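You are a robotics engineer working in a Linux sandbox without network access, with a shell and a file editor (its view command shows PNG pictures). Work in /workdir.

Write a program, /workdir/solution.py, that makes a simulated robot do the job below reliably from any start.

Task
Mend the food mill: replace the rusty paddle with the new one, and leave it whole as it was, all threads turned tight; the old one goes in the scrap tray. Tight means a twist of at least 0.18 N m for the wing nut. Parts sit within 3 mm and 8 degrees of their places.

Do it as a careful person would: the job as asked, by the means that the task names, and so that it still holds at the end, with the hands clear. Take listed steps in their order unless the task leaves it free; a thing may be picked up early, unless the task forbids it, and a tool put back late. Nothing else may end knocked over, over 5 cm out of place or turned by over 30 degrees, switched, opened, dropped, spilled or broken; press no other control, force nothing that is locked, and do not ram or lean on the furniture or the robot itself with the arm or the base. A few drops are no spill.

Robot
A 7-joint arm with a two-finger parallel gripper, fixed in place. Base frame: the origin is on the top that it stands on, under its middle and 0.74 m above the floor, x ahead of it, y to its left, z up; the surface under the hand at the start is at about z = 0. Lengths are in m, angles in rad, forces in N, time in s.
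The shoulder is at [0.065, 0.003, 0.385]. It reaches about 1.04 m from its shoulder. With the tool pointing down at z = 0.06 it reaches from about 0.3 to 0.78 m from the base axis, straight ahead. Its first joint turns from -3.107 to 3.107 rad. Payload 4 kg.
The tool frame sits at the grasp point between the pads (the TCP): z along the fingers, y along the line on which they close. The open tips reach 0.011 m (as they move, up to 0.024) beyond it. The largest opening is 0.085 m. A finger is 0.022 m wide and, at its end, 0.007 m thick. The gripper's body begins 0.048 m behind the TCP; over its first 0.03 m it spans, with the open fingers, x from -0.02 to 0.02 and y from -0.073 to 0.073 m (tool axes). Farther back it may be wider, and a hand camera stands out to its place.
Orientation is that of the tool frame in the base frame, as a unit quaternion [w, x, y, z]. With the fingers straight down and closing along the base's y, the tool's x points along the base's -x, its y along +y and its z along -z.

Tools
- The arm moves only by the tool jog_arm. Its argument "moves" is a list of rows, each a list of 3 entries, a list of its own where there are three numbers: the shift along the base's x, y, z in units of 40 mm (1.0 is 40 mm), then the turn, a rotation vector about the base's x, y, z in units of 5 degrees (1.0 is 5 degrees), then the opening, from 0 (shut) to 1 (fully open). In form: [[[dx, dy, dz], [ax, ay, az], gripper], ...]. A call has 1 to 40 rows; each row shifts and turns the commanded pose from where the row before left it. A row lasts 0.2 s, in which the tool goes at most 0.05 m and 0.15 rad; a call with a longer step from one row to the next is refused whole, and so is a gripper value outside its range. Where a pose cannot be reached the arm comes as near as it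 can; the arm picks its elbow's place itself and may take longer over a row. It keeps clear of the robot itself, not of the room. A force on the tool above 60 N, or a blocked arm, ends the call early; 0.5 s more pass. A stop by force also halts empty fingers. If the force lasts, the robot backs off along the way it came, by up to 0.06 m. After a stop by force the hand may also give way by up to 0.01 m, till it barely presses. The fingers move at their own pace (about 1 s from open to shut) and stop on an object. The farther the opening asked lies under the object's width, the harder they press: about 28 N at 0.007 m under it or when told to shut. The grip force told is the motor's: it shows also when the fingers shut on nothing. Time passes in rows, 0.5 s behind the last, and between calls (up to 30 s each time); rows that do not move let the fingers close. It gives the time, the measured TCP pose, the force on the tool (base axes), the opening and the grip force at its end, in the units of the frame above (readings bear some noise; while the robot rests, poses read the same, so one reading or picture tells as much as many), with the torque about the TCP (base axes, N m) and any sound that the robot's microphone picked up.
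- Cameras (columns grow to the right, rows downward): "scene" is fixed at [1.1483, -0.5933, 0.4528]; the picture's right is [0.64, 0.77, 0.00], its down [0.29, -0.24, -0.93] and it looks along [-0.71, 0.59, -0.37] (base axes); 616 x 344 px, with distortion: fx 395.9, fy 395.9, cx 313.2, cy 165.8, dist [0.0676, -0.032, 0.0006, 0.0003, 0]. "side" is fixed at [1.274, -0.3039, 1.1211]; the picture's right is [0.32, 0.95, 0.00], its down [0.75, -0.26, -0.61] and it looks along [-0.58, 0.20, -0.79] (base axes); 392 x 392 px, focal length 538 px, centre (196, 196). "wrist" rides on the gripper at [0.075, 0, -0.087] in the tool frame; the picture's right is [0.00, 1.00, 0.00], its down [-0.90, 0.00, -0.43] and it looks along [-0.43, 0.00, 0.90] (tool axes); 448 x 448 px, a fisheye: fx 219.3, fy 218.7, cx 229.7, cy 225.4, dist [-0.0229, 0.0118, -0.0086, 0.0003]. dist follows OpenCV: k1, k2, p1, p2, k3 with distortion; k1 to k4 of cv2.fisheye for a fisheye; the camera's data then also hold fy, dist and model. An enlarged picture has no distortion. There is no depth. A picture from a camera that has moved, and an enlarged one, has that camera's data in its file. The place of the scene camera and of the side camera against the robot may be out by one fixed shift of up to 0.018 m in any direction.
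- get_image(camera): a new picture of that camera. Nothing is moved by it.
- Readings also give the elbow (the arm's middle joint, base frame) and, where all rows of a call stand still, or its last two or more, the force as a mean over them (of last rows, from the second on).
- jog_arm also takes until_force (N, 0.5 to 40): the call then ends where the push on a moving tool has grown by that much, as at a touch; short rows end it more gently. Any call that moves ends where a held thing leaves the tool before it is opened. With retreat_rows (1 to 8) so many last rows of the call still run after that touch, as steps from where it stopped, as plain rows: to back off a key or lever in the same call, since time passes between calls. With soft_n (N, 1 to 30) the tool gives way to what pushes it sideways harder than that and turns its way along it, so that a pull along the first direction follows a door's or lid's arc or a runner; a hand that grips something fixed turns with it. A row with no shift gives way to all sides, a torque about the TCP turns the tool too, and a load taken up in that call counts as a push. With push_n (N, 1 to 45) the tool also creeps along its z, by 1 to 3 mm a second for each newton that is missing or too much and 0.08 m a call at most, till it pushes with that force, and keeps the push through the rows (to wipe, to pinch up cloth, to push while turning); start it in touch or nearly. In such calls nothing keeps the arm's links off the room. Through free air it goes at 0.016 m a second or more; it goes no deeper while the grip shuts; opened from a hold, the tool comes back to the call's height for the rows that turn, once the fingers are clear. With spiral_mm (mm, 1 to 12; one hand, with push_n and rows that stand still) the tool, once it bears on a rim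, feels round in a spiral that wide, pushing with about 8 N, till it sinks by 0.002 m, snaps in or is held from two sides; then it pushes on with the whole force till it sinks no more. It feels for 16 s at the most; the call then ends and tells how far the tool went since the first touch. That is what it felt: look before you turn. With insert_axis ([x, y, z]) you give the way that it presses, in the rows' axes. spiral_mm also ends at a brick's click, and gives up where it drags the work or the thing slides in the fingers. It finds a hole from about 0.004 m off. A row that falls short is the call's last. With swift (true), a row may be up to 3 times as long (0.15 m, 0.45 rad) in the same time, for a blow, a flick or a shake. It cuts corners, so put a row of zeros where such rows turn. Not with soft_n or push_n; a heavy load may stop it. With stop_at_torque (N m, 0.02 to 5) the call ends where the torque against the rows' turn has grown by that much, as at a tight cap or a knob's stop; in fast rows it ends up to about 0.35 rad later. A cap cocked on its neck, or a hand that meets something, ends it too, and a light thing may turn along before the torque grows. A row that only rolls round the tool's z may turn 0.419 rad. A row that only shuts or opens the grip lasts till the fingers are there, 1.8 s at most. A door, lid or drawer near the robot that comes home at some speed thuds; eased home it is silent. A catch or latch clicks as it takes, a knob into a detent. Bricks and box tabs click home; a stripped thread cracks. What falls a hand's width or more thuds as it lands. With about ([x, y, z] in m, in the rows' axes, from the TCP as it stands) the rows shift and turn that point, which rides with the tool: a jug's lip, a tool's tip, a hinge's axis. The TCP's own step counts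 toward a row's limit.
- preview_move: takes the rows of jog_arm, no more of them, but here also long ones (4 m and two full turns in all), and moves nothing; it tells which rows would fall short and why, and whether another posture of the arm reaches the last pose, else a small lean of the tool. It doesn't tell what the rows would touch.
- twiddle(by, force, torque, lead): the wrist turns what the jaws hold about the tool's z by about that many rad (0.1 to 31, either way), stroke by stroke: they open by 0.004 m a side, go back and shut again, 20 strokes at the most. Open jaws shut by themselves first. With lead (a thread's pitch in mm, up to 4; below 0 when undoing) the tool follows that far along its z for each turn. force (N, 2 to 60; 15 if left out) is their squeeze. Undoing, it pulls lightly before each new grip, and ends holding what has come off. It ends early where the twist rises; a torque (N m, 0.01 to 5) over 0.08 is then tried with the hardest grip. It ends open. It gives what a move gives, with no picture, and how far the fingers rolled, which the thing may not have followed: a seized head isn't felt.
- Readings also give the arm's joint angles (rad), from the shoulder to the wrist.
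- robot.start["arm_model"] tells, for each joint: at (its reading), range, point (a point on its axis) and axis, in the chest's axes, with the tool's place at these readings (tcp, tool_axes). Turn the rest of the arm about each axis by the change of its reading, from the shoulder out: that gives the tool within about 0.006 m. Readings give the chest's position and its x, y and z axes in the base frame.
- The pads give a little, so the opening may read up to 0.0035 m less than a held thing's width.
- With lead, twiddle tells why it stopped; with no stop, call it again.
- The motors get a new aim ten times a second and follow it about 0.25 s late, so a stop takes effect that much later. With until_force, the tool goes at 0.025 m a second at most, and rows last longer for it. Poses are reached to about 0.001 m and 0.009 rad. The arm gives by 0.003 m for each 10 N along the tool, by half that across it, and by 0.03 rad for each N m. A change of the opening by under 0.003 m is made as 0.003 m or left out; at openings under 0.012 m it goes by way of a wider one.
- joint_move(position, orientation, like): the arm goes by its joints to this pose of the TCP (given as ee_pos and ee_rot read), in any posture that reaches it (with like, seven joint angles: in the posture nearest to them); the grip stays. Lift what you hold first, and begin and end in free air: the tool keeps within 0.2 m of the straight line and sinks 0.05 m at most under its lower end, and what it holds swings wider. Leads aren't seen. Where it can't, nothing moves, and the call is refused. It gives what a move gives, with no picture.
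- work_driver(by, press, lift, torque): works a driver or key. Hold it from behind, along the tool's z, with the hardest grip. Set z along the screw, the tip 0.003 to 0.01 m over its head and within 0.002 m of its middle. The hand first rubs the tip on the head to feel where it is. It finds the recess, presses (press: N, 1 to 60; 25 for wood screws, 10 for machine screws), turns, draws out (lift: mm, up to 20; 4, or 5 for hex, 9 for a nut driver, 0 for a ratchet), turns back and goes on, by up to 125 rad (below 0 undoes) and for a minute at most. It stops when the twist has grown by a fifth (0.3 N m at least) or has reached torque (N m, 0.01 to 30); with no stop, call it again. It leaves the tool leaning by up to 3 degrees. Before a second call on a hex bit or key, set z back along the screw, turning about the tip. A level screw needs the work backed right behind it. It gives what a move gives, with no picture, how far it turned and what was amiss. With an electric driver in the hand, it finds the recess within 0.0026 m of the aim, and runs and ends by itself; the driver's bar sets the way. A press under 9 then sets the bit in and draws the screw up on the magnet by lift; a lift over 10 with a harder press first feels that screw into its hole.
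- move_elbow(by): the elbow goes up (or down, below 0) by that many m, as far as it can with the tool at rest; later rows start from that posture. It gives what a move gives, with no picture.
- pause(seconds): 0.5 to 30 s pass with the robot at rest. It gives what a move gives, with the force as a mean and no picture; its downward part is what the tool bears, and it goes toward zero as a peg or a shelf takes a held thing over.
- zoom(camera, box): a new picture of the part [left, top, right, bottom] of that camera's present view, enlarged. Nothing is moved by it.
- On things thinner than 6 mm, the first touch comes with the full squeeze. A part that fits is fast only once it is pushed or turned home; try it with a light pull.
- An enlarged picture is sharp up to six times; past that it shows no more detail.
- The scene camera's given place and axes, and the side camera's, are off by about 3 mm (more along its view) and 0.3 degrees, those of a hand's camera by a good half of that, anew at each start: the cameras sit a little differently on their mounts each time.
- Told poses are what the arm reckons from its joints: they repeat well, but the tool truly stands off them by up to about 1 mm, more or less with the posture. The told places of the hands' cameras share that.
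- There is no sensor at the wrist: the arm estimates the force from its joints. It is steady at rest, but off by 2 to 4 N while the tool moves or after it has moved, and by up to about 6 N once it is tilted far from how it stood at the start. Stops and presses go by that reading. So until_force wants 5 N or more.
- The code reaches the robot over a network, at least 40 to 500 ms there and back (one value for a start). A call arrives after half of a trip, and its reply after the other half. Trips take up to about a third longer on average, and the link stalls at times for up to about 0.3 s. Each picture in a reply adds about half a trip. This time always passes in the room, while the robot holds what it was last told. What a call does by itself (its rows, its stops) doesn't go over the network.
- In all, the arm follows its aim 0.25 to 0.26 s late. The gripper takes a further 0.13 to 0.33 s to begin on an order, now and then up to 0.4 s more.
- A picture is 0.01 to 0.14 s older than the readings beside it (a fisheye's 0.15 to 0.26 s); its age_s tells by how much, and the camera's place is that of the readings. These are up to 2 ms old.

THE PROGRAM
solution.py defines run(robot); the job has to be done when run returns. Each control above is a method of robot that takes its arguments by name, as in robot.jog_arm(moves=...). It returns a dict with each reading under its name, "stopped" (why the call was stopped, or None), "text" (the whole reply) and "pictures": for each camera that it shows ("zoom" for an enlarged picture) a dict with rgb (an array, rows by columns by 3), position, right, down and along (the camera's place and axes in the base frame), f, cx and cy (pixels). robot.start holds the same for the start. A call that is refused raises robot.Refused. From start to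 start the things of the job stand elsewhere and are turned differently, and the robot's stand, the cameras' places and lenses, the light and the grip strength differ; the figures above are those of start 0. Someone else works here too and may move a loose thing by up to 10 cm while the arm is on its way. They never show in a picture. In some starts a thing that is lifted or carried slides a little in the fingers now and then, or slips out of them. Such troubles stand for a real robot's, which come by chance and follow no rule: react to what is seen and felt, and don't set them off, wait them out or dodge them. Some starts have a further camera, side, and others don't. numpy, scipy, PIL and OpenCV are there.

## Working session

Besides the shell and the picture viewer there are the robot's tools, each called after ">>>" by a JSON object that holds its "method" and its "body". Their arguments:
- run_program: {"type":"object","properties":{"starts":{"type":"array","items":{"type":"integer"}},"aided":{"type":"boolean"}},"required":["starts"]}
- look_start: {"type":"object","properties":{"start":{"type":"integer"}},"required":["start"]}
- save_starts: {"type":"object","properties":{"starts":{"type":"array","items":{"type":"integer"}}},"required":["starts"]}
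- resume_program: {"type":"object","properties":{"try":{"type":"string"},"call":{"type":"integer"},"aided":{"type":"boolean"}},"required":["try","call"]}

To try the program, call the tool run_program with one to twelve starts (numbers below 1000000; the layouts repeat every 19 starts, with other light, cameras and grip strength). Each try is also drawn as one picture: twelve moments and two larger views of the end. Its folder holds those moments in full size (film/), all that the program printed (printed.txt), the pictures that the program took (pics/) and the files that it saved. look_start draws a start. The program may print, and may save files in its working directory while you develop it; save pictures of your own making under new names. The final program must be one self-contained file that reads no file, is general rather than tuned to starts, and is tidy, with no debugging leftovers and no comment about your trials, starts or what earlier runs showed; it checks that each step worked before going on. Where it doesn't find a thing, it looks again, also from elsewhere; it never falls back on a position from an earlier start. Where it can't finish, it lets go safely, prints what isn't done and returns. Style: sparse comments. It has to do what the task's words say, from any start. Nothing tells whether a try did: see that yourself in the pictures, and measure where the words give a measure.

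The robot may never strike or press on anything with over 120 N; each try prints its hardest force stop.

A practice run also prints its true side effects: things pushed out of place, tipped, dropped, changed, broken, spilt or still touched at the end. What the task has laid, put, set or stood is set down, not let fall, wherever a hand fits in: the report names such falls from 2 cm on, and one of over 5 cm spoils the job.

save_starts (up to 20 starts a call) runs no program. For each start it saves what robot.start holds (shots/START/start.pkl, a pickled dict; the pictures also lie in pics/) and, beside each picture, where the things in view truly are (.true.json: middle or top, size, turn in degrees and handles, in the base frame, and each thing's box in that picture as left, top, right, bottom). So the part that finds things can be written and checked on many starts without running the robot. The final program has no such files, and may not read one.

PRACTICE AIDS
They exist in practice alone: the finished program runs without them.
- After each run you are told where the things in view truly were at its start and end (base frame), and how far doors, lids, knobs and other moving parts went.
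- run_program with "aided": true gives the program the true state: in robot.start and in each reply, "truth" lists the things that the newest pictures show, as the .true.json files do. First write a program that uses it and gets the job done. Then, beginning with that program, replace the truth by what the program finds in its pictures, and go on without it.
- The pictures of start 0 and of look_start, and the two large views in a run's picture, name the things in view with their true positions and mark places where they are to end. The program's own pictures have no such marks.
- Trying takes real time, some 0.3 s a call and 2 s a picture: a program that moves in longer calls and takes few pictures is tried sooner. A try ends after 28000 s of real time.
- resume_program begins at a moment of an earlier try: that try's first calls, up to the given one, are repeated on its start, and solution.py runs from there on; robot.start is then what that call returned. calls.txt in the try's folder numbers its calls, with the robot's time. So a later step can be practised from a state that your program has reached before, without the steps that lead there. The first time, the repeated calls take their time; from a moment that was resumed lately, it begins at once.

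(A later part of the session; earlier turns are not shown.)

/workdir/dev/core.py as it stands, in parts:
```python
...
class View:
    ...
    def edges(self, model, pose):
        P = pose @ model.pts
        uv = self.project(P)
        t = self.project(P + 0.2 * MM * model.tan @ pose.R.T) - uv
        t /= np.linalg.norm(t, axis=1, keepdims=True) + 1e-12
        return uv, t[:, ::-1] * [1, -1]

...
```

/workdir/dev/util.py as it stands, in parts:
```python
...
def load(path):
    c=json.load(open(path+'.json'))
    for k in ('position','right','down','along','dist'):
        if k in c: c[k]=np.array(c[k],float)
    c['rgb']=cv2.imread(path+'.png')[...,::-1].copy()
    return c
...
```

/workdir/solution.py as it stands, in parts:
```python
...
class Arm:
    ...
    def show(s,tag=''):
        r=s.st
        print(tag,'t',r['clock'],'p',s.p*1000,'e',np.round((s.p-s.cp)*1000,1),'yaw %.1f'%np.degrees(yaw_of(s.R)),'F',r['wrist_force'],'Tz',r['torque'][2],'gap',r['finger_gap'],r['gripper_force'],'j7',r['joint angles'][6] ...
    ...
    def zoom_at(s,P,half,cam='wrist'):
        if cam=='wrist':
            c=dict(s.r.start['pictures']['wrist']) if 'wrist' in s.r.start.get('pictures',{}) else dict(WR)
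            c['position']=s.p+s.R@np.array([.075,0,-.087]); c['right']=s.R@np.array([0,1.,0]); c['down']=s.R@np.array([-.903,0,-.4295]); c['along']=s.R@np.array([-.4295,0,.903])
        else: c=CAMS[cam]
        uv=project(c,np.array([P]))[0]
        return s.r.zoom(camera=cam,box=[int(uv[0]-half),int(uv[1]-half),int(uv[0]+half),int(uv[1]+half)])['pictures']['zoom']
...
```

View /workdir/tmp/dims.png

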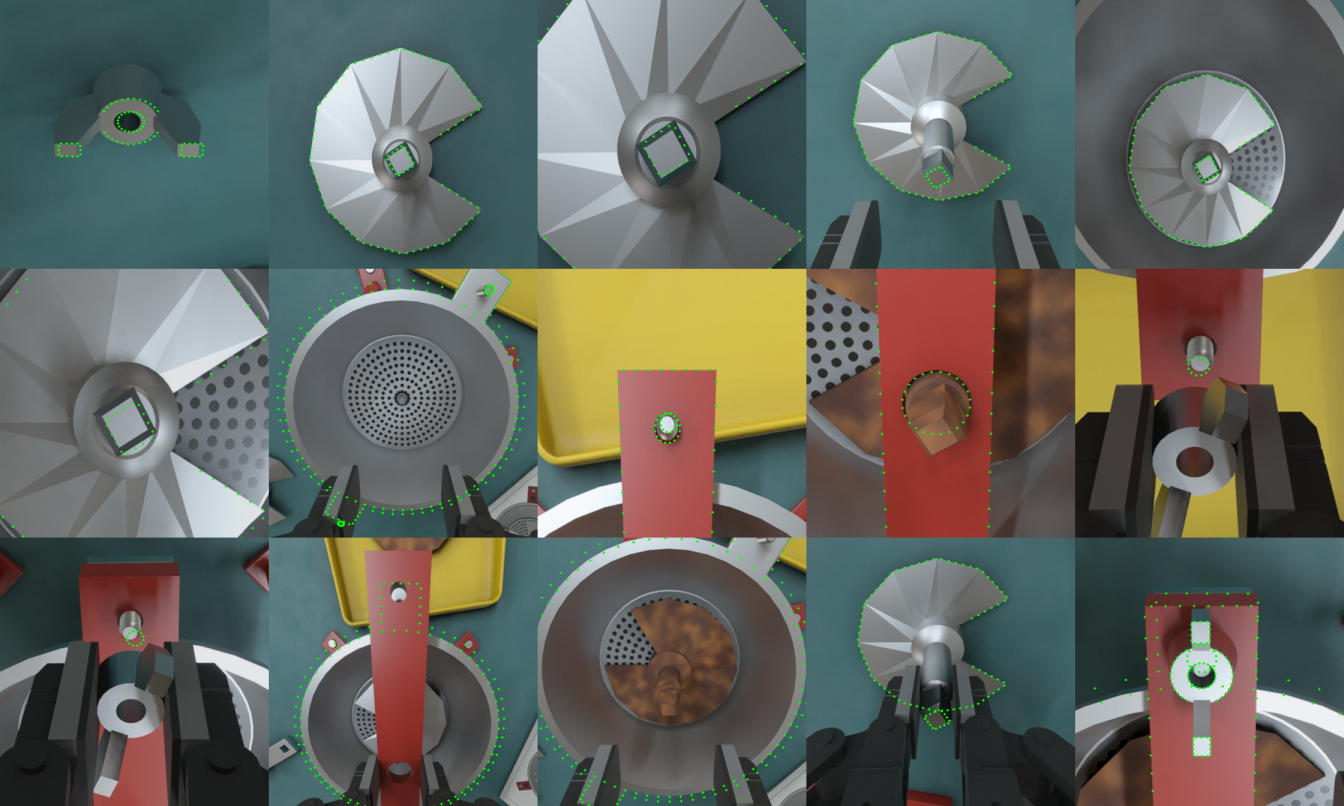

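```bash
cd /workdir
mkdir -p src; cat > src/1_geom.py <<'EOF'
"""Replace the rusty paddle of the food mill.

The wrist camera finds every part by fitting a model of its edges. The mill is taken apart onto
free spots of the table and put together again in the order of its leaflet.
"""
import cv2
import numpy as np
from scipy.optimize import least_squares
from scipy.spatial.transform import Rotation

MM = 1e-3
DEG = np.pi / 180
X, Y, Z = np.eye(3)
NIL = np.zeros(3)


class Failed(Exception):
    pass


class Lost(Failed):
    pass


# Geometry

def wrap(a, period=2 * np.pi):
    return (a + period / 2) % period - period / 2


def heading(a):
    return np.array([np.cos(a), np.sin(a), 0.0])


def turn(v):
    return Rotation.from_rotvec(v).as_matrix()


def rotvec(R):
    return Rotation.from_matrix(R).as_rotvec()


def flat(v):
    return np.linalg.norm(np.asarray(v)[..., :2], axis=-1)


def steps(half, step):
    n = int(round(half / step))
    return np.arange(-n, n + 1) * step


def lattice(half, step, a=X, b=Y):
    s = steps(half, step)
    return (s[:, None, None] * a + s[None, :, None] * b).reshape(-1, 3)


class Pose:
    def __init__(self, p, R=np.eye(3)):
        self.p, self.R = np.array(p, float), np.array(R, float)

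    def __matmul__(self, other):
        if isinstance(other, Pose):
            return Pose(self.p + self.R @ other.p, self.R @ other.R)
        return np.asarray(other) @ self.R.T + self.p

    def __add__(self, shift):
        return Pose(self.p + shift, self.R)

    def inv(self):
        return Pose(-self.R.T @ self.p, self.R.T)

    def turned(self, v, about=None):
        R, about = turn(v), self.p if about is None else about
        return Pose(about + R @ (self.p - about), R @ self.R)

    @property
    def yaw(self):
        return np.arctan2(self.R[1, 0], self.R[0, 0])

    @property
    def tilt(self):
        return np.arccos(min(1.0, abs(self.R[2, 2])))


def upright(p, yaw):
    return Pose(p, turn(yaw * Z))


def hand(p, yaw, lean=0.0):
    """Fingers down, the camera on the side of yaw, the tips leaning that way."""
    return Pose(p, turn(yaw * Z) @ np.diag([1.0, -1.0, -1.0]) @ turn(lean * Y))


# Edge models, in mm, with the origin under each part's axis

class Edges:
    def __init__(self, lines):
        pts, tan = [], []
        for a, b, n in lines:
            a, b = np.array(a, float), np.array(b, float)
            pts += [a + (b - a) * (k + 0.5) / n for k in range(n)]
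            tan += [(b - a) / np.linalg.norm(b - a)] * n
        self.pts, self.tan = np.array(pts) * MM, np.array(tan)


def ring(x, z, r, n, spare=0.0):
    """A level circle, less the arcs within spare of the x axis."""
    out = []
    for a in (np.arange(n) + 0.5) * 2 * np.pi / n:
        p, t = np.array([x, 0, z]) + r * heading(a), heading(a + np.pi / 2)
        if abs(p[1]) >= spare:
            out.append((p - t, p + t, 1))
    return out


def sides(x0, x1, half, z, n):
    return [((x0, y, z), (x1, y, z), n) for y in (-half, half)]


def across(xs, half, z, n):
    return [((x, -half, z), (x, half, z), n) for x in xs]


def oblong(x0, x1, half, z, nx, ny):
    return sides(x0, x1, half, z, nx) + across((x0, x1), half, z, ny)


def blade():
    v = [51 * heading(k * 30 * DEG) + (3.5 + 1.85 * k) * Z for k in range(11)]
    return [(a, b, 6) for a, b in zip(v, v[1:])] + [(a, a * [0.45, 0.45, 1], 9) for a in (v[0], v[-1])]


RIM = ring(0, 98, 86, 56, spare=16) + ring(0, 98, 80, 56, spare=16)
SQUARE = oblong(-3.7, 3.7, 3.7, 84, 4, 4)
MILL = Edges(RIM + sides(20, 82, 14, 108, 12) + sides(-82, -20, 14, 108, 12)
             + across((-112, 112), 14, 108, 6)
             + [e for x in (-98, 98) for e in ring(x, 119, 7.5, 14) + ring(x, 119, 3.3, 8)])
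BRIDGE = Edges(oblong(-112, 112, 14, 10, 32, 10) + ring(0, 10, 8.6, 20)
               + ring(98, 10, 3.7, 14) + ring(-98, 10, 3.7, 14))
CRANK = Edges(sides(-11, 42, 11.9, 11, 18) + across((-11.8,), 11, 11, 12)
              + oblong(-5.6, 5.6, 5.6, 11, 8, 8))
NUT = Edges(ring(0, 11, 7.5, 32, spare=2.6) + ring(0, 11, 3.3, 20)
            + oblong(12, 17, 2, 20, 4, 3) + oblong(-17, -12, 2, 20, 4, 3))
PADDLE = Edges(blade() + SQUARE)
SHAFT = Edges(SQUARE + oblong(-5.2, 5.2, 5.2, 81, 4, 4))
TRAY = Edges(sides(-68, 68, 80, 21, 20) + across((-80, 80), 68, 21, 20))
EOF
cat > src/2_see.py <<'EOF'


# Vision

class View:
    """A wrist picture with the pose of its camera and of the tool."""

    def __init__(self, pic, mount, error, gap):
        self.pic, self.gap = pic, gap
        self.rgb = np.asarray(pic['rgb'], np.float32)
        self.smooth = cv2.GaussianBlur(self.rgb, (0, 0), 0.8)
        self.told = camera_pose(pic)
        self.tool = self.told @ mount.inv()
        self.correct(error)

    def correct(self, error):
        self.pose = self.told @ Pose(error[:3], turn(error[3:]))

    def project(self, P):
        return project(self.pic, self.pose, P)

    def scale(self, p):
        """Pixels per metre at a point."""
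        uv = self.project(p + MM * np.array([NIL, X, Y]))
        return np.sqrt(abs(np.linalg.det(uv[1:] - uv[0]))) / MM

    def sees(self, P):
        """Which points are in the picture and not behind the gripper."""
        h, w = self.rgb.shape[:2]
        uv = self.project(P)
        seen = ((uv > 3) & (uv < [w - 4, h - 4])).all(-1)
        if self.pic.get('model') == 'fisheye':
            seen &= flat(uv - [self.pic['cx'], self.pic['cy']]) < 0.5 * w
        to_tool = self.tool.inv()
        eye = to_tool @ self.pose.p
        ray = to_tool @ P - eye
        tip = fingertip(self.gap) + MM
        for x in (11.5 * MM, 0.0, -11.5 * MM):
            t = (x - eye[0]) / np.minimum(ray[..., 0], -1e-9)
            y, z = abs(eye[1] + t * ray[..., 1]), eye[2] + t * ray[..., 2]
            out = y - self.gap / 2
            finger = (z < tip) & (out > -0.7 * MM) & (out < 9 * MM + 0.7 * (tip - z))
            seen &= ~((t < 1) & (finger | ((z < -10 * MM) & (y < 0.09))))
        return seen

    def sample(self, image, uv):
        h, w = image.shape[:2]
        i = np.rint(uv).astype(int)
        return image[i[..., 1].clip(0, h - 1), i[..., 0].clip(0, w - 1)]

    def outline(self, model, pose):
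        """Pixels and normals of the model's edges, and which of them show."""
        P = pose @ model.pts
        uv = self.project(P)
        t = self.project(P + 0.2 * MM * model.tan @ pose.R.T) - uv
        t /= flat(t)[:, None] + 1e-12
        return uv, t[:, ::-1] * [1, -1], self.sees(P)

    def grain(self, sigma):
        """Edge directions as complex numbers of doubled angle, near 1 in size on a clear edge."""
        image = cv2.GaussianBlur(self.rgb, (0, 0), sigma)
        g = (cv2.Sobel(image, cv2.CV_32F, 1, 0) + 1j * cv2.Sobel(image, cv2.CV_32F, 0, 1)) / 8
        return (g * g).sum(2) / ((abs(g) ** 2).sum(2) + (7 / sigma) ** 2)

    def search(self, model, poses, shifts, step):
        """The best of the poses at each shift, as (score, pose), the best first."""
        grain = self.grain(np.clip(0.45 * step * self.scale(poses[0].p), 0.8, 12))
        best, which = np.full(len(shifts), -1.0), np.zeros(len(shifts), int)
        thin = slice(None, None, 2 if len(model.pts) > 100 else 1)
        for k, pose in enumerate(poses):
            _, n, seen = (a[thin] for a in self.outline(model, pose))
            want = np.conj(n[seen] @ [1, 1j]) ** 2
            for i in range(0, len(shifts), 2000):
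                P = shifts[i:i + 2000, None] + (pose @ model.pts[thin][seen])
                score = (self.sample(grain, self.project(P)) * want).real.sum(1)
                score /= max(seen.sum(), 0.5 * len(seen))
                better = np.flatnonzero(score > best[i:i + 2000])
                best[i + better], which[i + better] = score[better], k
        return [(best[i], poses[which[i]] + shifts[i]) for i in np.argsort(-best)[:400]]

    def snap(self, model, pose, reach):
        """For each model point the nearest clear edge along its normal, with a weight."""
        uv, normal, seen = self.outline(model, pose)
        s = np.arange(-reach - 1.5, reach + 1.6, 0.5)
        along = normal[:, ::-1] * [1, -1]
        profile = 0
        for side in (-1.5, 0, 1.5):
            at = ((uv + side * along)[:, None] + s[:, None] * normal[:, None]).astype(np.float32)
            profile += cv2.remap(self.smooth, at[..., 0], at[..., 1], cv2.INTER_LINEAR,
                                 borderMode=cv2.BORDER_REPLICATE) / 3
        g, s = np.linalg.norm(profile[:, 4:] - profile[:, :-4], axis=2) / 2, s[2:-2]
        peak = (g[:, 1:-1] >= g[:, :-2]) & (g[:, 1:-1] > g[:, 2:])
        worth = peak * np.sqrt(g[:, 1:-1]) * np.exp(-(s[1:-1] / reach) ** 2)
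        k, i = worth.argmax(1) + 1, np.arange(len(uv))
        a, b, c = g[i, k - 1], g[i, k], g[i, k + 1]
        shift = (s[k] + 0.25 * (a - c) / np.minimum(a - 2 * b + c, -1e-6)).clip(-reach, reach)
        weight = seen * (worth.max(1) > 0) * b ** 2 / (b ** 2 + 16)
        return uv + shift[:, None] * normal, normal, weight

    def misfit(self, model, pose, snapped):
        uv, normal, weight = snapped
        return ((self.project(pose @ model.pts) - uv) * normal).sum(1).clip(-99, 99) * weight

    def fit(self, model, pose, play, axes=np.eye(3), slack=1.5 * MM):
        """Refines a pose; play is how far it may be off along and about the axes, in mm and deg."""
        unit = np.array(play) * np.repeat([MM, DEG], 3)

        def at(x):
            return pose.turned(axes @ (x * unit)[3:]) + axes @ (x * unit)[:3]

        x = np.zeros(6)
        for reach in np.geomspace(max(3.0, slack * self.scale(pose.p)), 2.0, 4):
            snapped = self.snap(model, at(x), reach)
            soft = 0.35 * reach

            def cost(x):
                r = self.misfit(model, at(x), snapped)
                return np.r_[np.sign(r) * soft * np.sqrt(np.log1p((r / soft) ** 2)), x]

            x = least_squares(cost, x, method='lm', max_nfev=60).x
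        return self.score(model, at(x)), at(x)

    def score(self, model, pose):
        """The share of the model's edges that the picture bears out."""
        uv, normal, seen = self.outline(model, pose)
        near = max(1.0, 0.15 * MM * self.scale(pose.p))
        snapped = self.snap(model, pose, 3 * near)
        close = np.exp(-0.5 * (flat(snapped[0] - uv) / near) ** 2)
        grain = self.sample(self.grain(1.0), snapped[0]) * np.conj(normal @ [1, 1j]) ** 2
        return (seen * close * grain.real.clip(0, 1)).sum() / max(seen.sum(), 0.4 * len(seen))

    def match(self, model, poses, shifts, step, play, axes=np.eye(3), tries=3):
        """Searches, refines the best few places and gives the best as (score, pose)."""
        found = distinct(self.search(model, poses, shifts, step), 2.5 * step, tries)
        return max((self.fit(model, pose, play, axes, 1.2 * step) for _, pose in found),
                   key=lambda f: f[0])

    def chroma(self, P):
        """The colour at points in space, with the brightness taken out."""
        rgb = self.sample(self.smooth, self.project(P))
        return (rgb - rgb.mean(-1, keepdims=True)) / (rgb.mean(-1, keepdims=True) + 10)


def camera_pose(pic):
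    axes = np.array([pic['right'], pic['down'], pic['along']], float).T
    return Pose(pic['position'], Rotation.from_matrix(axes).as_matrix())


def project(pic, camera, P):
    q = (np.asarray(P) - camera.p) @ camera.R
    x, y, z = q[..., 0], q[..., 1], q[..., 2]
    if pic.get('model') == 'fisheye':
        k, r = pic['dist'], np.hypot(x, y) + 1e-12
        t = np.arctan2(r, z)
        s = np.minimum(t, 1.2) ** 2
        g = t * (1 + s * (k[0] + s * (k[1] + s * (k[2] + s * k[3])))) / r
    else:
        g = 1 / np.maximum(z, 1e-3)
    return np.stack([pic['f'] * g * x + pic['cx'], pic.get('fy', pic['f']) * g * y + pic['cy']], -1)


def fingertip(gap):
    """How far the tips reach beyond the TCP at an opening."""
    return np.interp(gap, [0.0, 0.03, 0.05, 0.07, 0.085], [0.024, 0.0235, 0.0212, 0.0165, 0.011])


def distinct(found, apart, n):
    kept = []
    for score, pose in found:
        if len(kept) < n and all(np.linalg.norm(pose.p - k.p) > apart for _, k in kept):
            kept.append((score, pose))
    return kept


def redness(chroma):
    return chroma @ [1, -2, 1]


def yellowness(chroma):
    return np.minimum(chroma[..., 0], chroma[..., 1]) - chroma[..., 2]


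def mill_guesses(view):
    """Places where a round rim has a long red bar across it."""
    spots = view.pose.p * [1, 1, 0] + lattice(0.6, 5 * MM)
    spots = spots[view.sees(spots + 0.1 * Z)]
    spots = spots[(redness(view.chroma(spots[:, None] + 0.108 * Z + lattice(0.03, 0.015))) > 0.2).any(1)]
    if not len(spots):
        return []
    below = view.pose.p * [1, 1, 0]
    rims = view.search(Edges(ring(0, 98, 86, 48)), [Pose(below)], spots - below, 5 * MM)
    bar = np.array([[x, y, 108] for x in np.r_[-84:-20:8, 28:92:8] for y in (-7, 7, -26, 26)]) * MM
    found = []
    for score, rim in distinct(rims, 8 * MM, 40):
        for yaw in np.arange(0, 180, 3) * DEG:
            pose = upright(rim.p, yaw)
            red = redness(view.chroma(pose @ bar)).clip(0, 0.3).reshape(-1, 2, 2).mean((0, 2)) / 0.3
            found.append((score + red[0] - red[1], pose))
    return [f for f in distinct(sorted(found, key=lambda f: -f[0]), 0.05, 2) if f[0] > 0.8]


def calibrate(views, poses):
    """The camera's error on its mount and the mill's pose, from views all round the mill."""
    unit = np.array([2 * MM] * 3 + [0.2 * DEG] * 3 + [0.02, 0.02, 0.1])
    middle = upright(np.mean([p.p for p in poses], 0) * [1, 1, 0], poses[0].yaw)

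    def apply(x):
        for view in views:
            view.correct((x * unit)[:6])
        return middle.turned(x[8] * unit[8] * Z) + np.r_[(x * unit)[6:8], 0]

    x = np.zeros(9)
    for reach in (2.0, 2.5, 2.0):
        snapped = [view.snap(MILL, pose, reach) for view, pose in zip(views, poses)]

        def cost(x):
            mill = apply(x)
            return np.concatenate([v.misfit(MILL, mill, s) for v, s in zip(views, snapped)] + [x])

        x = least_squares(cost, x, loss='soft_l1', f_scale=0.7).x
        poses = [apply(x)] * len(views)
    return (x * unit)[:6], poses[0]
EOF
cat > src/3_arm.py <<'EOF'


# Motion

OPEN = 0.085
WRIST = 0.31
REACH = (0.265, 0.712)


class Arm:
    def __init__(self, robot):
        self.robot = robot
        start = robot.start
        self.shoulder = (np.array(start['chest position'])
                         + np.array(start['arm_model']['point'][0]) * [1, 1, 0])
        self.opening = min(OPEN, start['finger_gap'])
        self.read(start)
        self.aim = self.pose
        self.lens = start['pictures']['wrist']
        self.mount = self.pose.inv() @ camera_pose(self.lens)
        self.error = np.zeros(6)
        self.rested = False

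    def read(self, reply):
        w, x, y, z = reply['ee_rot']
        self.pose = Pose(reply['ee_pos'], Rotation.from_quat([x, y, z, w]).as_matrix())
        self.force, self.twist = np.array(reply['wrist_force']), reply['torque'][2]
        self.gap, self.elbow = reply['finger_gap'], np.array(reply['elbow'])
        self.stopped = reply['stopped']
        self.rested = False

    def bearing(self, p):
        return np.arctan2(p[1] - self.shoulder[1], p[0] - self.shoulder[0])

    def roll(self, pose):
        """About the last joint's angle: zero with the camera facing away from the base."""
        return wrap(pose.yaw - self.bearing(pose.p))

    def stretch(self, pose):
        return np.linalg.norm(pose.p - WRIST * pose.R[:, 2] - self.shoulder)

    def reaches(self, pose):
        return REACH[0] < self.stretch(pose) < REACH[1]

    def leaned(self, pose, about=None):
        """The pose, leaned as little as brings it within reach."""
        axis = heading(self.bearing(pose.p) - np.pi / 2)
        for lean in sorted(steps(40, 1), key=abs):
            if self.reaches(pose.turned(lean * DEG * axis, about)):
                return pose.turned(lean * DEG * axis, about)
        return pose

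    def run(self, rows, **options):
        """Rows are (pose, opening). True unless the motion was stopped."""
        for i in range(0, len(rows), 40):
            moves = []
            for pose, opening in rows[i:i + 40]:
                moves.append([((pose.p - self.aim.p) / 0.04).tolist(),
                              (rotvec(pose.R @ self.aim.R.T) / (5 * DEG)).tolist(),
                              float(opening / OPEN)])
                self.aim, self.opening = pose, opening
            self.read(self.robot.jog_arm(moves=moves, **options))
            if self.stopped or 'push_n' in options:
                self.aim = self.pose
            if self.stopped:
                if 'left the tool' in self.stopped:
                    raise Lost('it slipped out of the fingers')
                return False
        return True

    def path(self, a, b, step=0.04, spin=0.14):
        """Poses from a to b, on an arc about the base, never through the wrist's stop."""
        def unpack(pose):
            tilt = rotvec(hand(NIL, pose.yaw).R.T @ pose.R)
            return np.r_[self.bearing(pose.p), flat(pose.p - self.shoulder), pose.p[2],
                         self.roll(pose), tilt]

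        u, v = unpack(a), unpack(b)
        if abs(wrap(v[3] - u[3])) < 10 * DEG:
            v[3] = u[3] + wrap(v[3] - u[3])
        d = v - u
        length = np.linalg.norm([d[0] * max(u[1], v[1]), d[1], d[2]])
        angle = np.hypot(d[0] + d[3], np.linalg.norm(d[4:]))
        n = max(1, int(np.ceil(max(length / step, angle / spin))))
        poses = []
        for k in range(1, n + 1):
            w = u + d * k / n
            p = self.shoulder * [1, 1, 0] + w[1] * heading(w[0]) + w[2] * Z
            poses.append(hand(p, w[0] + w[3]) @ Pose(NIL, turn(w[4:])))
        return poses

    def move(self, *goals, opening=None, step=0.04, rest=False):
        opening = self.opening if opening is None else opening
        poses = [self.aim]
        for goal in goals:
            poses += self.path(poses[-1], goal, step)
        if not self.run([(pose, opening) for pose in poses[1:] + poses[-1:] * 2 * rest]):
            raise Failed('the hand met something: ' + self.stopped)
        self.rested = rest
        miss = self.pose.p - self.aim.p
        if np.linalg.norm(miss) > 8 * MM:
            self.aim = self.pose
            raise Failed('the hand fell short of its goal')

    def settle(self, goal, near=0.5 * MM, tries=5):
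        """Goes to a pose and corrects what the joints' friction leaves over."""
        self.move(goal, step=0.02, rest=True)
        for _ in range(tries):
            shift, spin = goal.p - self.pose.p, rotvec(goal.R @ self.pose.R.T)
            if flat(shift) < near and abs(shift[2]) < 1.4 * near and abs(spin[2]) < near / 0.08:
                break
            self.run([(self.aim.turned(0.7 * spin) + 0.7 * shift, self.opening)])
        self.aim = Pose((self.aim.p + goal.p) / 2, self.aim.R) if tries else self.aim

    def grip(self, opening):
        self.run([(self.aim, opening)] * 2)

    def lower(self, depth, force=6.0, step=2 * MM):
        """Down until something bears; True if it did."""
        n = int(np.ceil(depth / step))
        rows = [(self.aim + -depth * k / n * Z, self.opening) for k in range(1, n + 1)]
        return not self.run(rows, until_force=force)

    def spin_rows(self, start, angle, opening, step=0.39, about=None):
        n = max(1, int(np.ceil(abs(angle) / step)))
        return [(start.turned(angle * k / n * Z, about), opening) for k in range(1, n + 1)]

    def raise_elbow(self):
        """Turning the wrist lets the elbow drift aside and down; this brings it back."""
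        side = heading(self.bearing(self.pose.p) + np.pi / 2)
        if abs((self.elbow - self.shoulder) @ side) > 0.08:
            try:
                self.read(self.robot.move_elbow(by=0.3))
            except self.robot.Refused:
                return
            self.aim = self.pose

    def unfold(self, height):
        """Rises and takes the posture with the elbow up and the wrist in the middle of its range."""
        n = int(np.ceil(max(height - self.aim.p[2], 0.001) / 0.04))
        rise = max(height - self.aim.p[2], 0.0) * Z
        self.run([(self.aim + rise * k / n, OPEN) for k in range(1, n + 1)])
        bearing = self.bearing(self.pose.p)
        goal = hand(self.shoulder * [1, 1, 0] + 0.46 * heading(bearing) + height * Z, bearing)
        x, y, z, w = Rotation.from_matrix(goal.R).as_quat()
        self.read(self.robot.joint_move(position=goal.p.tolist(), orientation=[w, x, y, z],
                                        like=[bearing, 0.5, 0, 1.3, 0, 1.3, 0]))
        self.aim = goal if np.linalg.norm(goal.p - self.pose.p) < 2 * MM else self.pose

    def look(self, points=None, margin=0.0):
        """A wrist picture, enlarged to just hold the points if there are any."""
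        if not self.rested:
            self.run([(self.aim, self.opening)])
            self.rested = True
        if points is None:
            pic = self.robot.get_image(camera='wrist')['pictures']['wrist']
        else:
            around = np.asarray(points)[:, None] + margin * np.array([X, -X, Y, -Y])
            uv = project(self.lens, self.pose @ self.mount, around.reshape(-1, 3))
            size = self.lens['rgb'].shape[1]
            half = np.clip(np.ptp(uv, axis=0).max() / 2, size / 12, size / 4)
            middle = ((uv.min(0) + uv.max(0)) / 2).clip(half + 20, size - half - 20)
            box = np.rint(np.r_[middle - half, middle + half]).astype(int).tolist()
            pic = self.robot.zoom(camera='wrist', box=box)['pictures']['zoom']
        return View(pic, self.mount, self.error, self.gap)

    def viewpoint(self, p, yaw, height):
        """The hand's pose with the camera at a height straight over a point."""
        pose = hand(NIL, yaw)
        eye = p + height * Z
        return self.leaned(pose + (eye - pose @ self.mount.p), eye)
EOF
cat > tmp/survey.py <<'EOF'


def run(robot):
    import time
    arm = Arm(robot)
    arm.unfold(0.42)
    g = mill_guesses(arm.look()); print([(round(s,2), p.p, p.yaw/DEG) for s,p in g])
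    mill = g[0][1]
    b = arm.bearing(mill.p)
    for d in (-0.35, 0.35):
        arm.move(hand(arm.shoulder*[1,1,0]+0.5*heading(b+d)+0.42*Z, b+d), rest=True); arm.look()
    views, poses = [], []
    arm.move(hand(mill.p*[1,1,0]+0.36*Z, b))
    for roll, z in ((0,0.31),(-120,0.22),(0,0.21),(120,0.22)):
        arm.move(arm.leaned(hand(mill.p+z*Z, b+roll*DEG)), rest=True)
        v = arm.look(mill @ MILL.pts, 0.01)
        s, p = v.match(MILL, [mill.turned(a*DEG*Z) for a in steps(6,2)], lattice(0.016,2*MM), 2*MM, (5,5,4,.2,.2,3))
        print(round(s,2), np.round(p.p*1000,1), round(p.yaw/DEG,2)); views.append(v); poses.append(p)
        if roll==0 and z>.3: mill=upright(p.p*[1,1,0],p.yaw)
    arm.error, mill = calibrate(views, poses)
    print('cal', np.round(arm.error/np.repeat([MM,DEG],3),2), np.round(mill.p*1000,1), round(mill.yaw/DEG,2), [round(v.score(MILL,mill),2) for v in views])
    for sgn in (1,-1):
        N = mill @ np.array([sgn*0.098,0,0.108]); yaw = b+wrap(mill.yaw-b,np.pi)
        arm.move(arm.viewpoint(N,yaw,0.19), rest=True)
        v = arm.look(N+NUT.pts, 0.01)
        s,p = v.match(NUT,[upright(N,a*DEG) for a in range(0,180,10)], lattice(0.005,MM), MM, (2,2,.05,.05,.05,10))
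        print('nut',round(s,2), np.round((p.p-N)*1000,2), round(p.yaw/DEG,1))
    arm.move(arm.viewpoint(mill.p+0.11*Z,yaw,0.2), rest=True); arm.look(mill.p+0.12*Z+lattice(0.06,0.06))
EOF
cat src/1_geom.py src/2_see.py src/3_arm.py tmp/survey.py > solution.py; python3 - <<'EOF'
import sys,pickle,json,time; sys.path.insert(0,'/workdir')
from solution import *
for i in range(19):
    s=pickle.load(open(f'/workdir/shots/{i}/start.pkl','rb'))
    class R: start=s
    a=Arm(R); v=View(s['pictures']['wrist'],a.mount,a.error,0.085); t=time.time()
    g=mill_guesses(v); T=[o for o in json.load(open(f'/workdir/shots/{i}/pics/000_scene.true.json'))['things'] if o['name']=='red bridge'][0]
    print(i,[(round(float(s),2),np.round((p.p-T['centre'])[:2]*1000).tolist(),round(wrap(p.yaw/DEG-T['yaw'],180))) for s,p in g],round(time.time()-t,1))
print(a.mount.p,a.mount.R)
EOF
```

```text
0 [(1.46, [-4.0, -2.0], 0)] 0.3
1 [] 0.3
2 [(1.28, [-3.0, -1.0], 0)] 0.3
3 [(1.37, [-0.0, -1.0], 3)] 0.3
4 [(1.38, [4.0, -2.0], 0), (0.84, [-221.0, 418.0], 9)] 0.3
5 [(1.2, [-5.0, -9.0], 0)] 0.3
6 [(1.25, [7.0, -7.0], 0)] 0.3
7 [(1.3, [-2.0, -6.0], 0)] 0.3
8 [] 0.3
9 [(1.43, [5.0, -6.0], 0)] 0.3
10 [(1.38, [-3.0, -5.0], 0)] 0.3
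11 [] 0.3
12 [(1.38, [1.0, -8.0], 0)] 0.3
13 [] 0.3
14 [(1.33, [-1.0, -0.0], 3)] 0.3
15 [(1.37, [4.0, -5.0], 0)] 0.3
16 [] 0.3
17 [(1.41, [8.0, -3.0], 0)] 0.3
18 [(1.23, [8.0, 5.0], 0)] 0.3
[ 0.0747      0.0003264  -0.08680083] [[-4.35110524e-04 -9.02322869e-01 -4.31060612e-01]
 [ 9.99999592e-01 -7.33977740e-04  5.27013017e-04]
 [-7.91924791e-04 -4.31060207e-01  9.02322820e-01]]
```

```bash
cd /workdir; ls; ls runs; cat src/1_geom.py
```

```text
dev
pics
runs
shots
solution.py
src
start0
tmp
002_start0
003_start0
004_start0
005_start0
006_start0
007_start0
008_start0
009_start0
010_start0
011_start0
012_start0
013_start0
"""Replace the rusty paddle of the food mill.

The wrist camera finds every part by fitting a model of its edges. The mill is taken apart onto
free spots of the table and put together again in the order of its leaflet.
"""
import cv2
import numpy as np
from scipy.optimize import least_squares
from scipy.spatial.transform import Rotation

MM = 1e-3
DEG = np.pi / 180
X, Y, Z = np.eye(3)
NIL = np.zeros(3)


class Failed(Exception):
    pass


class Lost(Failed):
    pass


# Geometry

def wrap(a, period=2 * np.pi):
    return (a + period / 2) % period - period / 2


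def heading(a):
    return np.array([np.cos(a), np.sin(a), 0.0])


def turn(v):
    return Rotation.from_rotvec(v).as_matrix()


def rotvec(R):
    return Rotation.from_matrix(R).as_rotvec()


def flat(v):
    return np.linalg.norm(np.asarray(v)[..., :2], axis=-1)


def steps(half, step):
    n = int(round(half / step))
    return np.arange(-n, n + 1) * step


def lattice(half, step, a=X, b=Y):
    s = steps(half, step)
    return (s[:, None, None] * a + s[None, :, None] * b).reshape(-1, 3)


class Pose:
    def __init__(self, p, R=np.eye(3)):
        self.p, self.R = np.array(p, float), np.array(R, float)

    def __matmul__(self, other):
        if isinstance(other, Pose):
            return Pose(self.p + self.R @ other.p, self.R @ other.R)
        return np.asarray(other) @ self.R.T + self.p

    def __add__(self, shift):
        return Pose(self.p + shift, self.R)

    def inv(self):
        return Pose(-self.R.T @ self.p, self.R.T)

    def turned(self, v, about=None):
        R, about = turn(v), self.p if about is None else about
        return Pose(about + R @ (self.p - about), R @ self.R)

    @property
    def yaw(self):
        return np.arctan2(self.R[1, 0], self.R[0, 0])

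    @property
    def tilt(self):
        return np.arccos(min(1.0, abs(self.R[2, 2])))


def upright(p, yaw):
    return Pose(p, turn(yaw * Z))


def hand(p, yaw, lean=0.0):
    """Fingers down, the camera on the side of yaw, the tips leaning that way."""
    return Pose(p, turn(yaw * Z) @ np.diag([1.0, -1.0, -1.0]) @ turn(lean * Y))


# Edge models, in mm, with the origin under each part's axis

class Edges:
    def __init__(self, lines):
        pts, tan = [], []
        for a, b, n in lines:
            a, b = np.array(a, float), np.array(b, float)
            pts += [a + (b - a) * (k + 0.5) / n for k in range(n)]
            tan += [(b - a) / np.linalg.norm(b - a)] * n
        self.pts, self.tan = np.array(pts) * MM, np.array(tan)


def ring(x, z, r, n, spare=0.0):
    """A level circle, less the arcs within spare of the x axis."""
    out = []
    for a in (np.arange(n) + 0.5) * 2 * np.pi / n:
        p, t = np.array([x, 0, z]) + r * heading(a), heading(a + np.pi / 2)
        if abs(p[1]) >= spare:
            out.append((p - t, p + t, 1))
    return out


def sides(x0, x1, half, z, n):
    return [((x0, y, z), (x1, y, z), n) for y in (-half, half)]


def across(xs, half, z, n):
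    return [((x, -half, z), (x, half, z), n) for x in xs]


def oblong(x0, x1, half, z, nx, ny):
    return sides(x0, x1, half, z, nx) + across((x0, x1), half, z, ny)


def blade():
    v = [51 * heading(k * 30 * DEG) + (3.5 + 1.85 * k) * Z for k in range(11)]
    return [(a, b, 6) for a, b in zip(v, v[1:])] + [(a, a * [0.45, 0.45, 1], 9) for a in (v[0], v[-1])]


RIM = ring(0, 98, 86, 56, spare=16) + ring(0, 98, 80, 56, spare=16)
SQUARE = oblong(-3.7, 3.7, 3.7, 84, 4, 4)
MILL = Edges(RIM + sides(20, 82, 14, 108, 12) + sides(-82, -20, 14, 108, 12)
             + across((-112, 112), 14, 108, 6)
             + [e for x in (-98, 98) for e in ring(x, 119, 7.5, 14) + ring(x, 119, 3.3, 8)])
BRIDGE = Edges(oblong(-112, 112, 14, 10, 32, 10) + ring(0, 10, 8.6, 20)
               + ring(98, 10, 3.7, 14) + ring(-98, 10, 3.7, 14))
CRANK = Edges(sides(-11, 42, 11.9, 11, 18) + across((-11.8,), 11, 11, 12)
              + oblong(-5.6, 5.6, 5.6, 11, 8, 8))
NUT = Edges(ring(0, 11, 7.5, 32, spare=2.6) + ring(0, 11, 3.3, 20)
            + oblong(12, 17, 2, 20, 4, 3) + oblong(-17, -12, 2, 20, 4, 3))
PADDLE = Edges(blade() + SQUARE)
SHAFT = Edges(SQUARE + oblong(-5.2, 5.2, 5.2, 81, 4, 4))
TRAY = Edges(sides(-68, 68, 80, 21, 20) + across((-80, 80), 68, 21, 20))
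```

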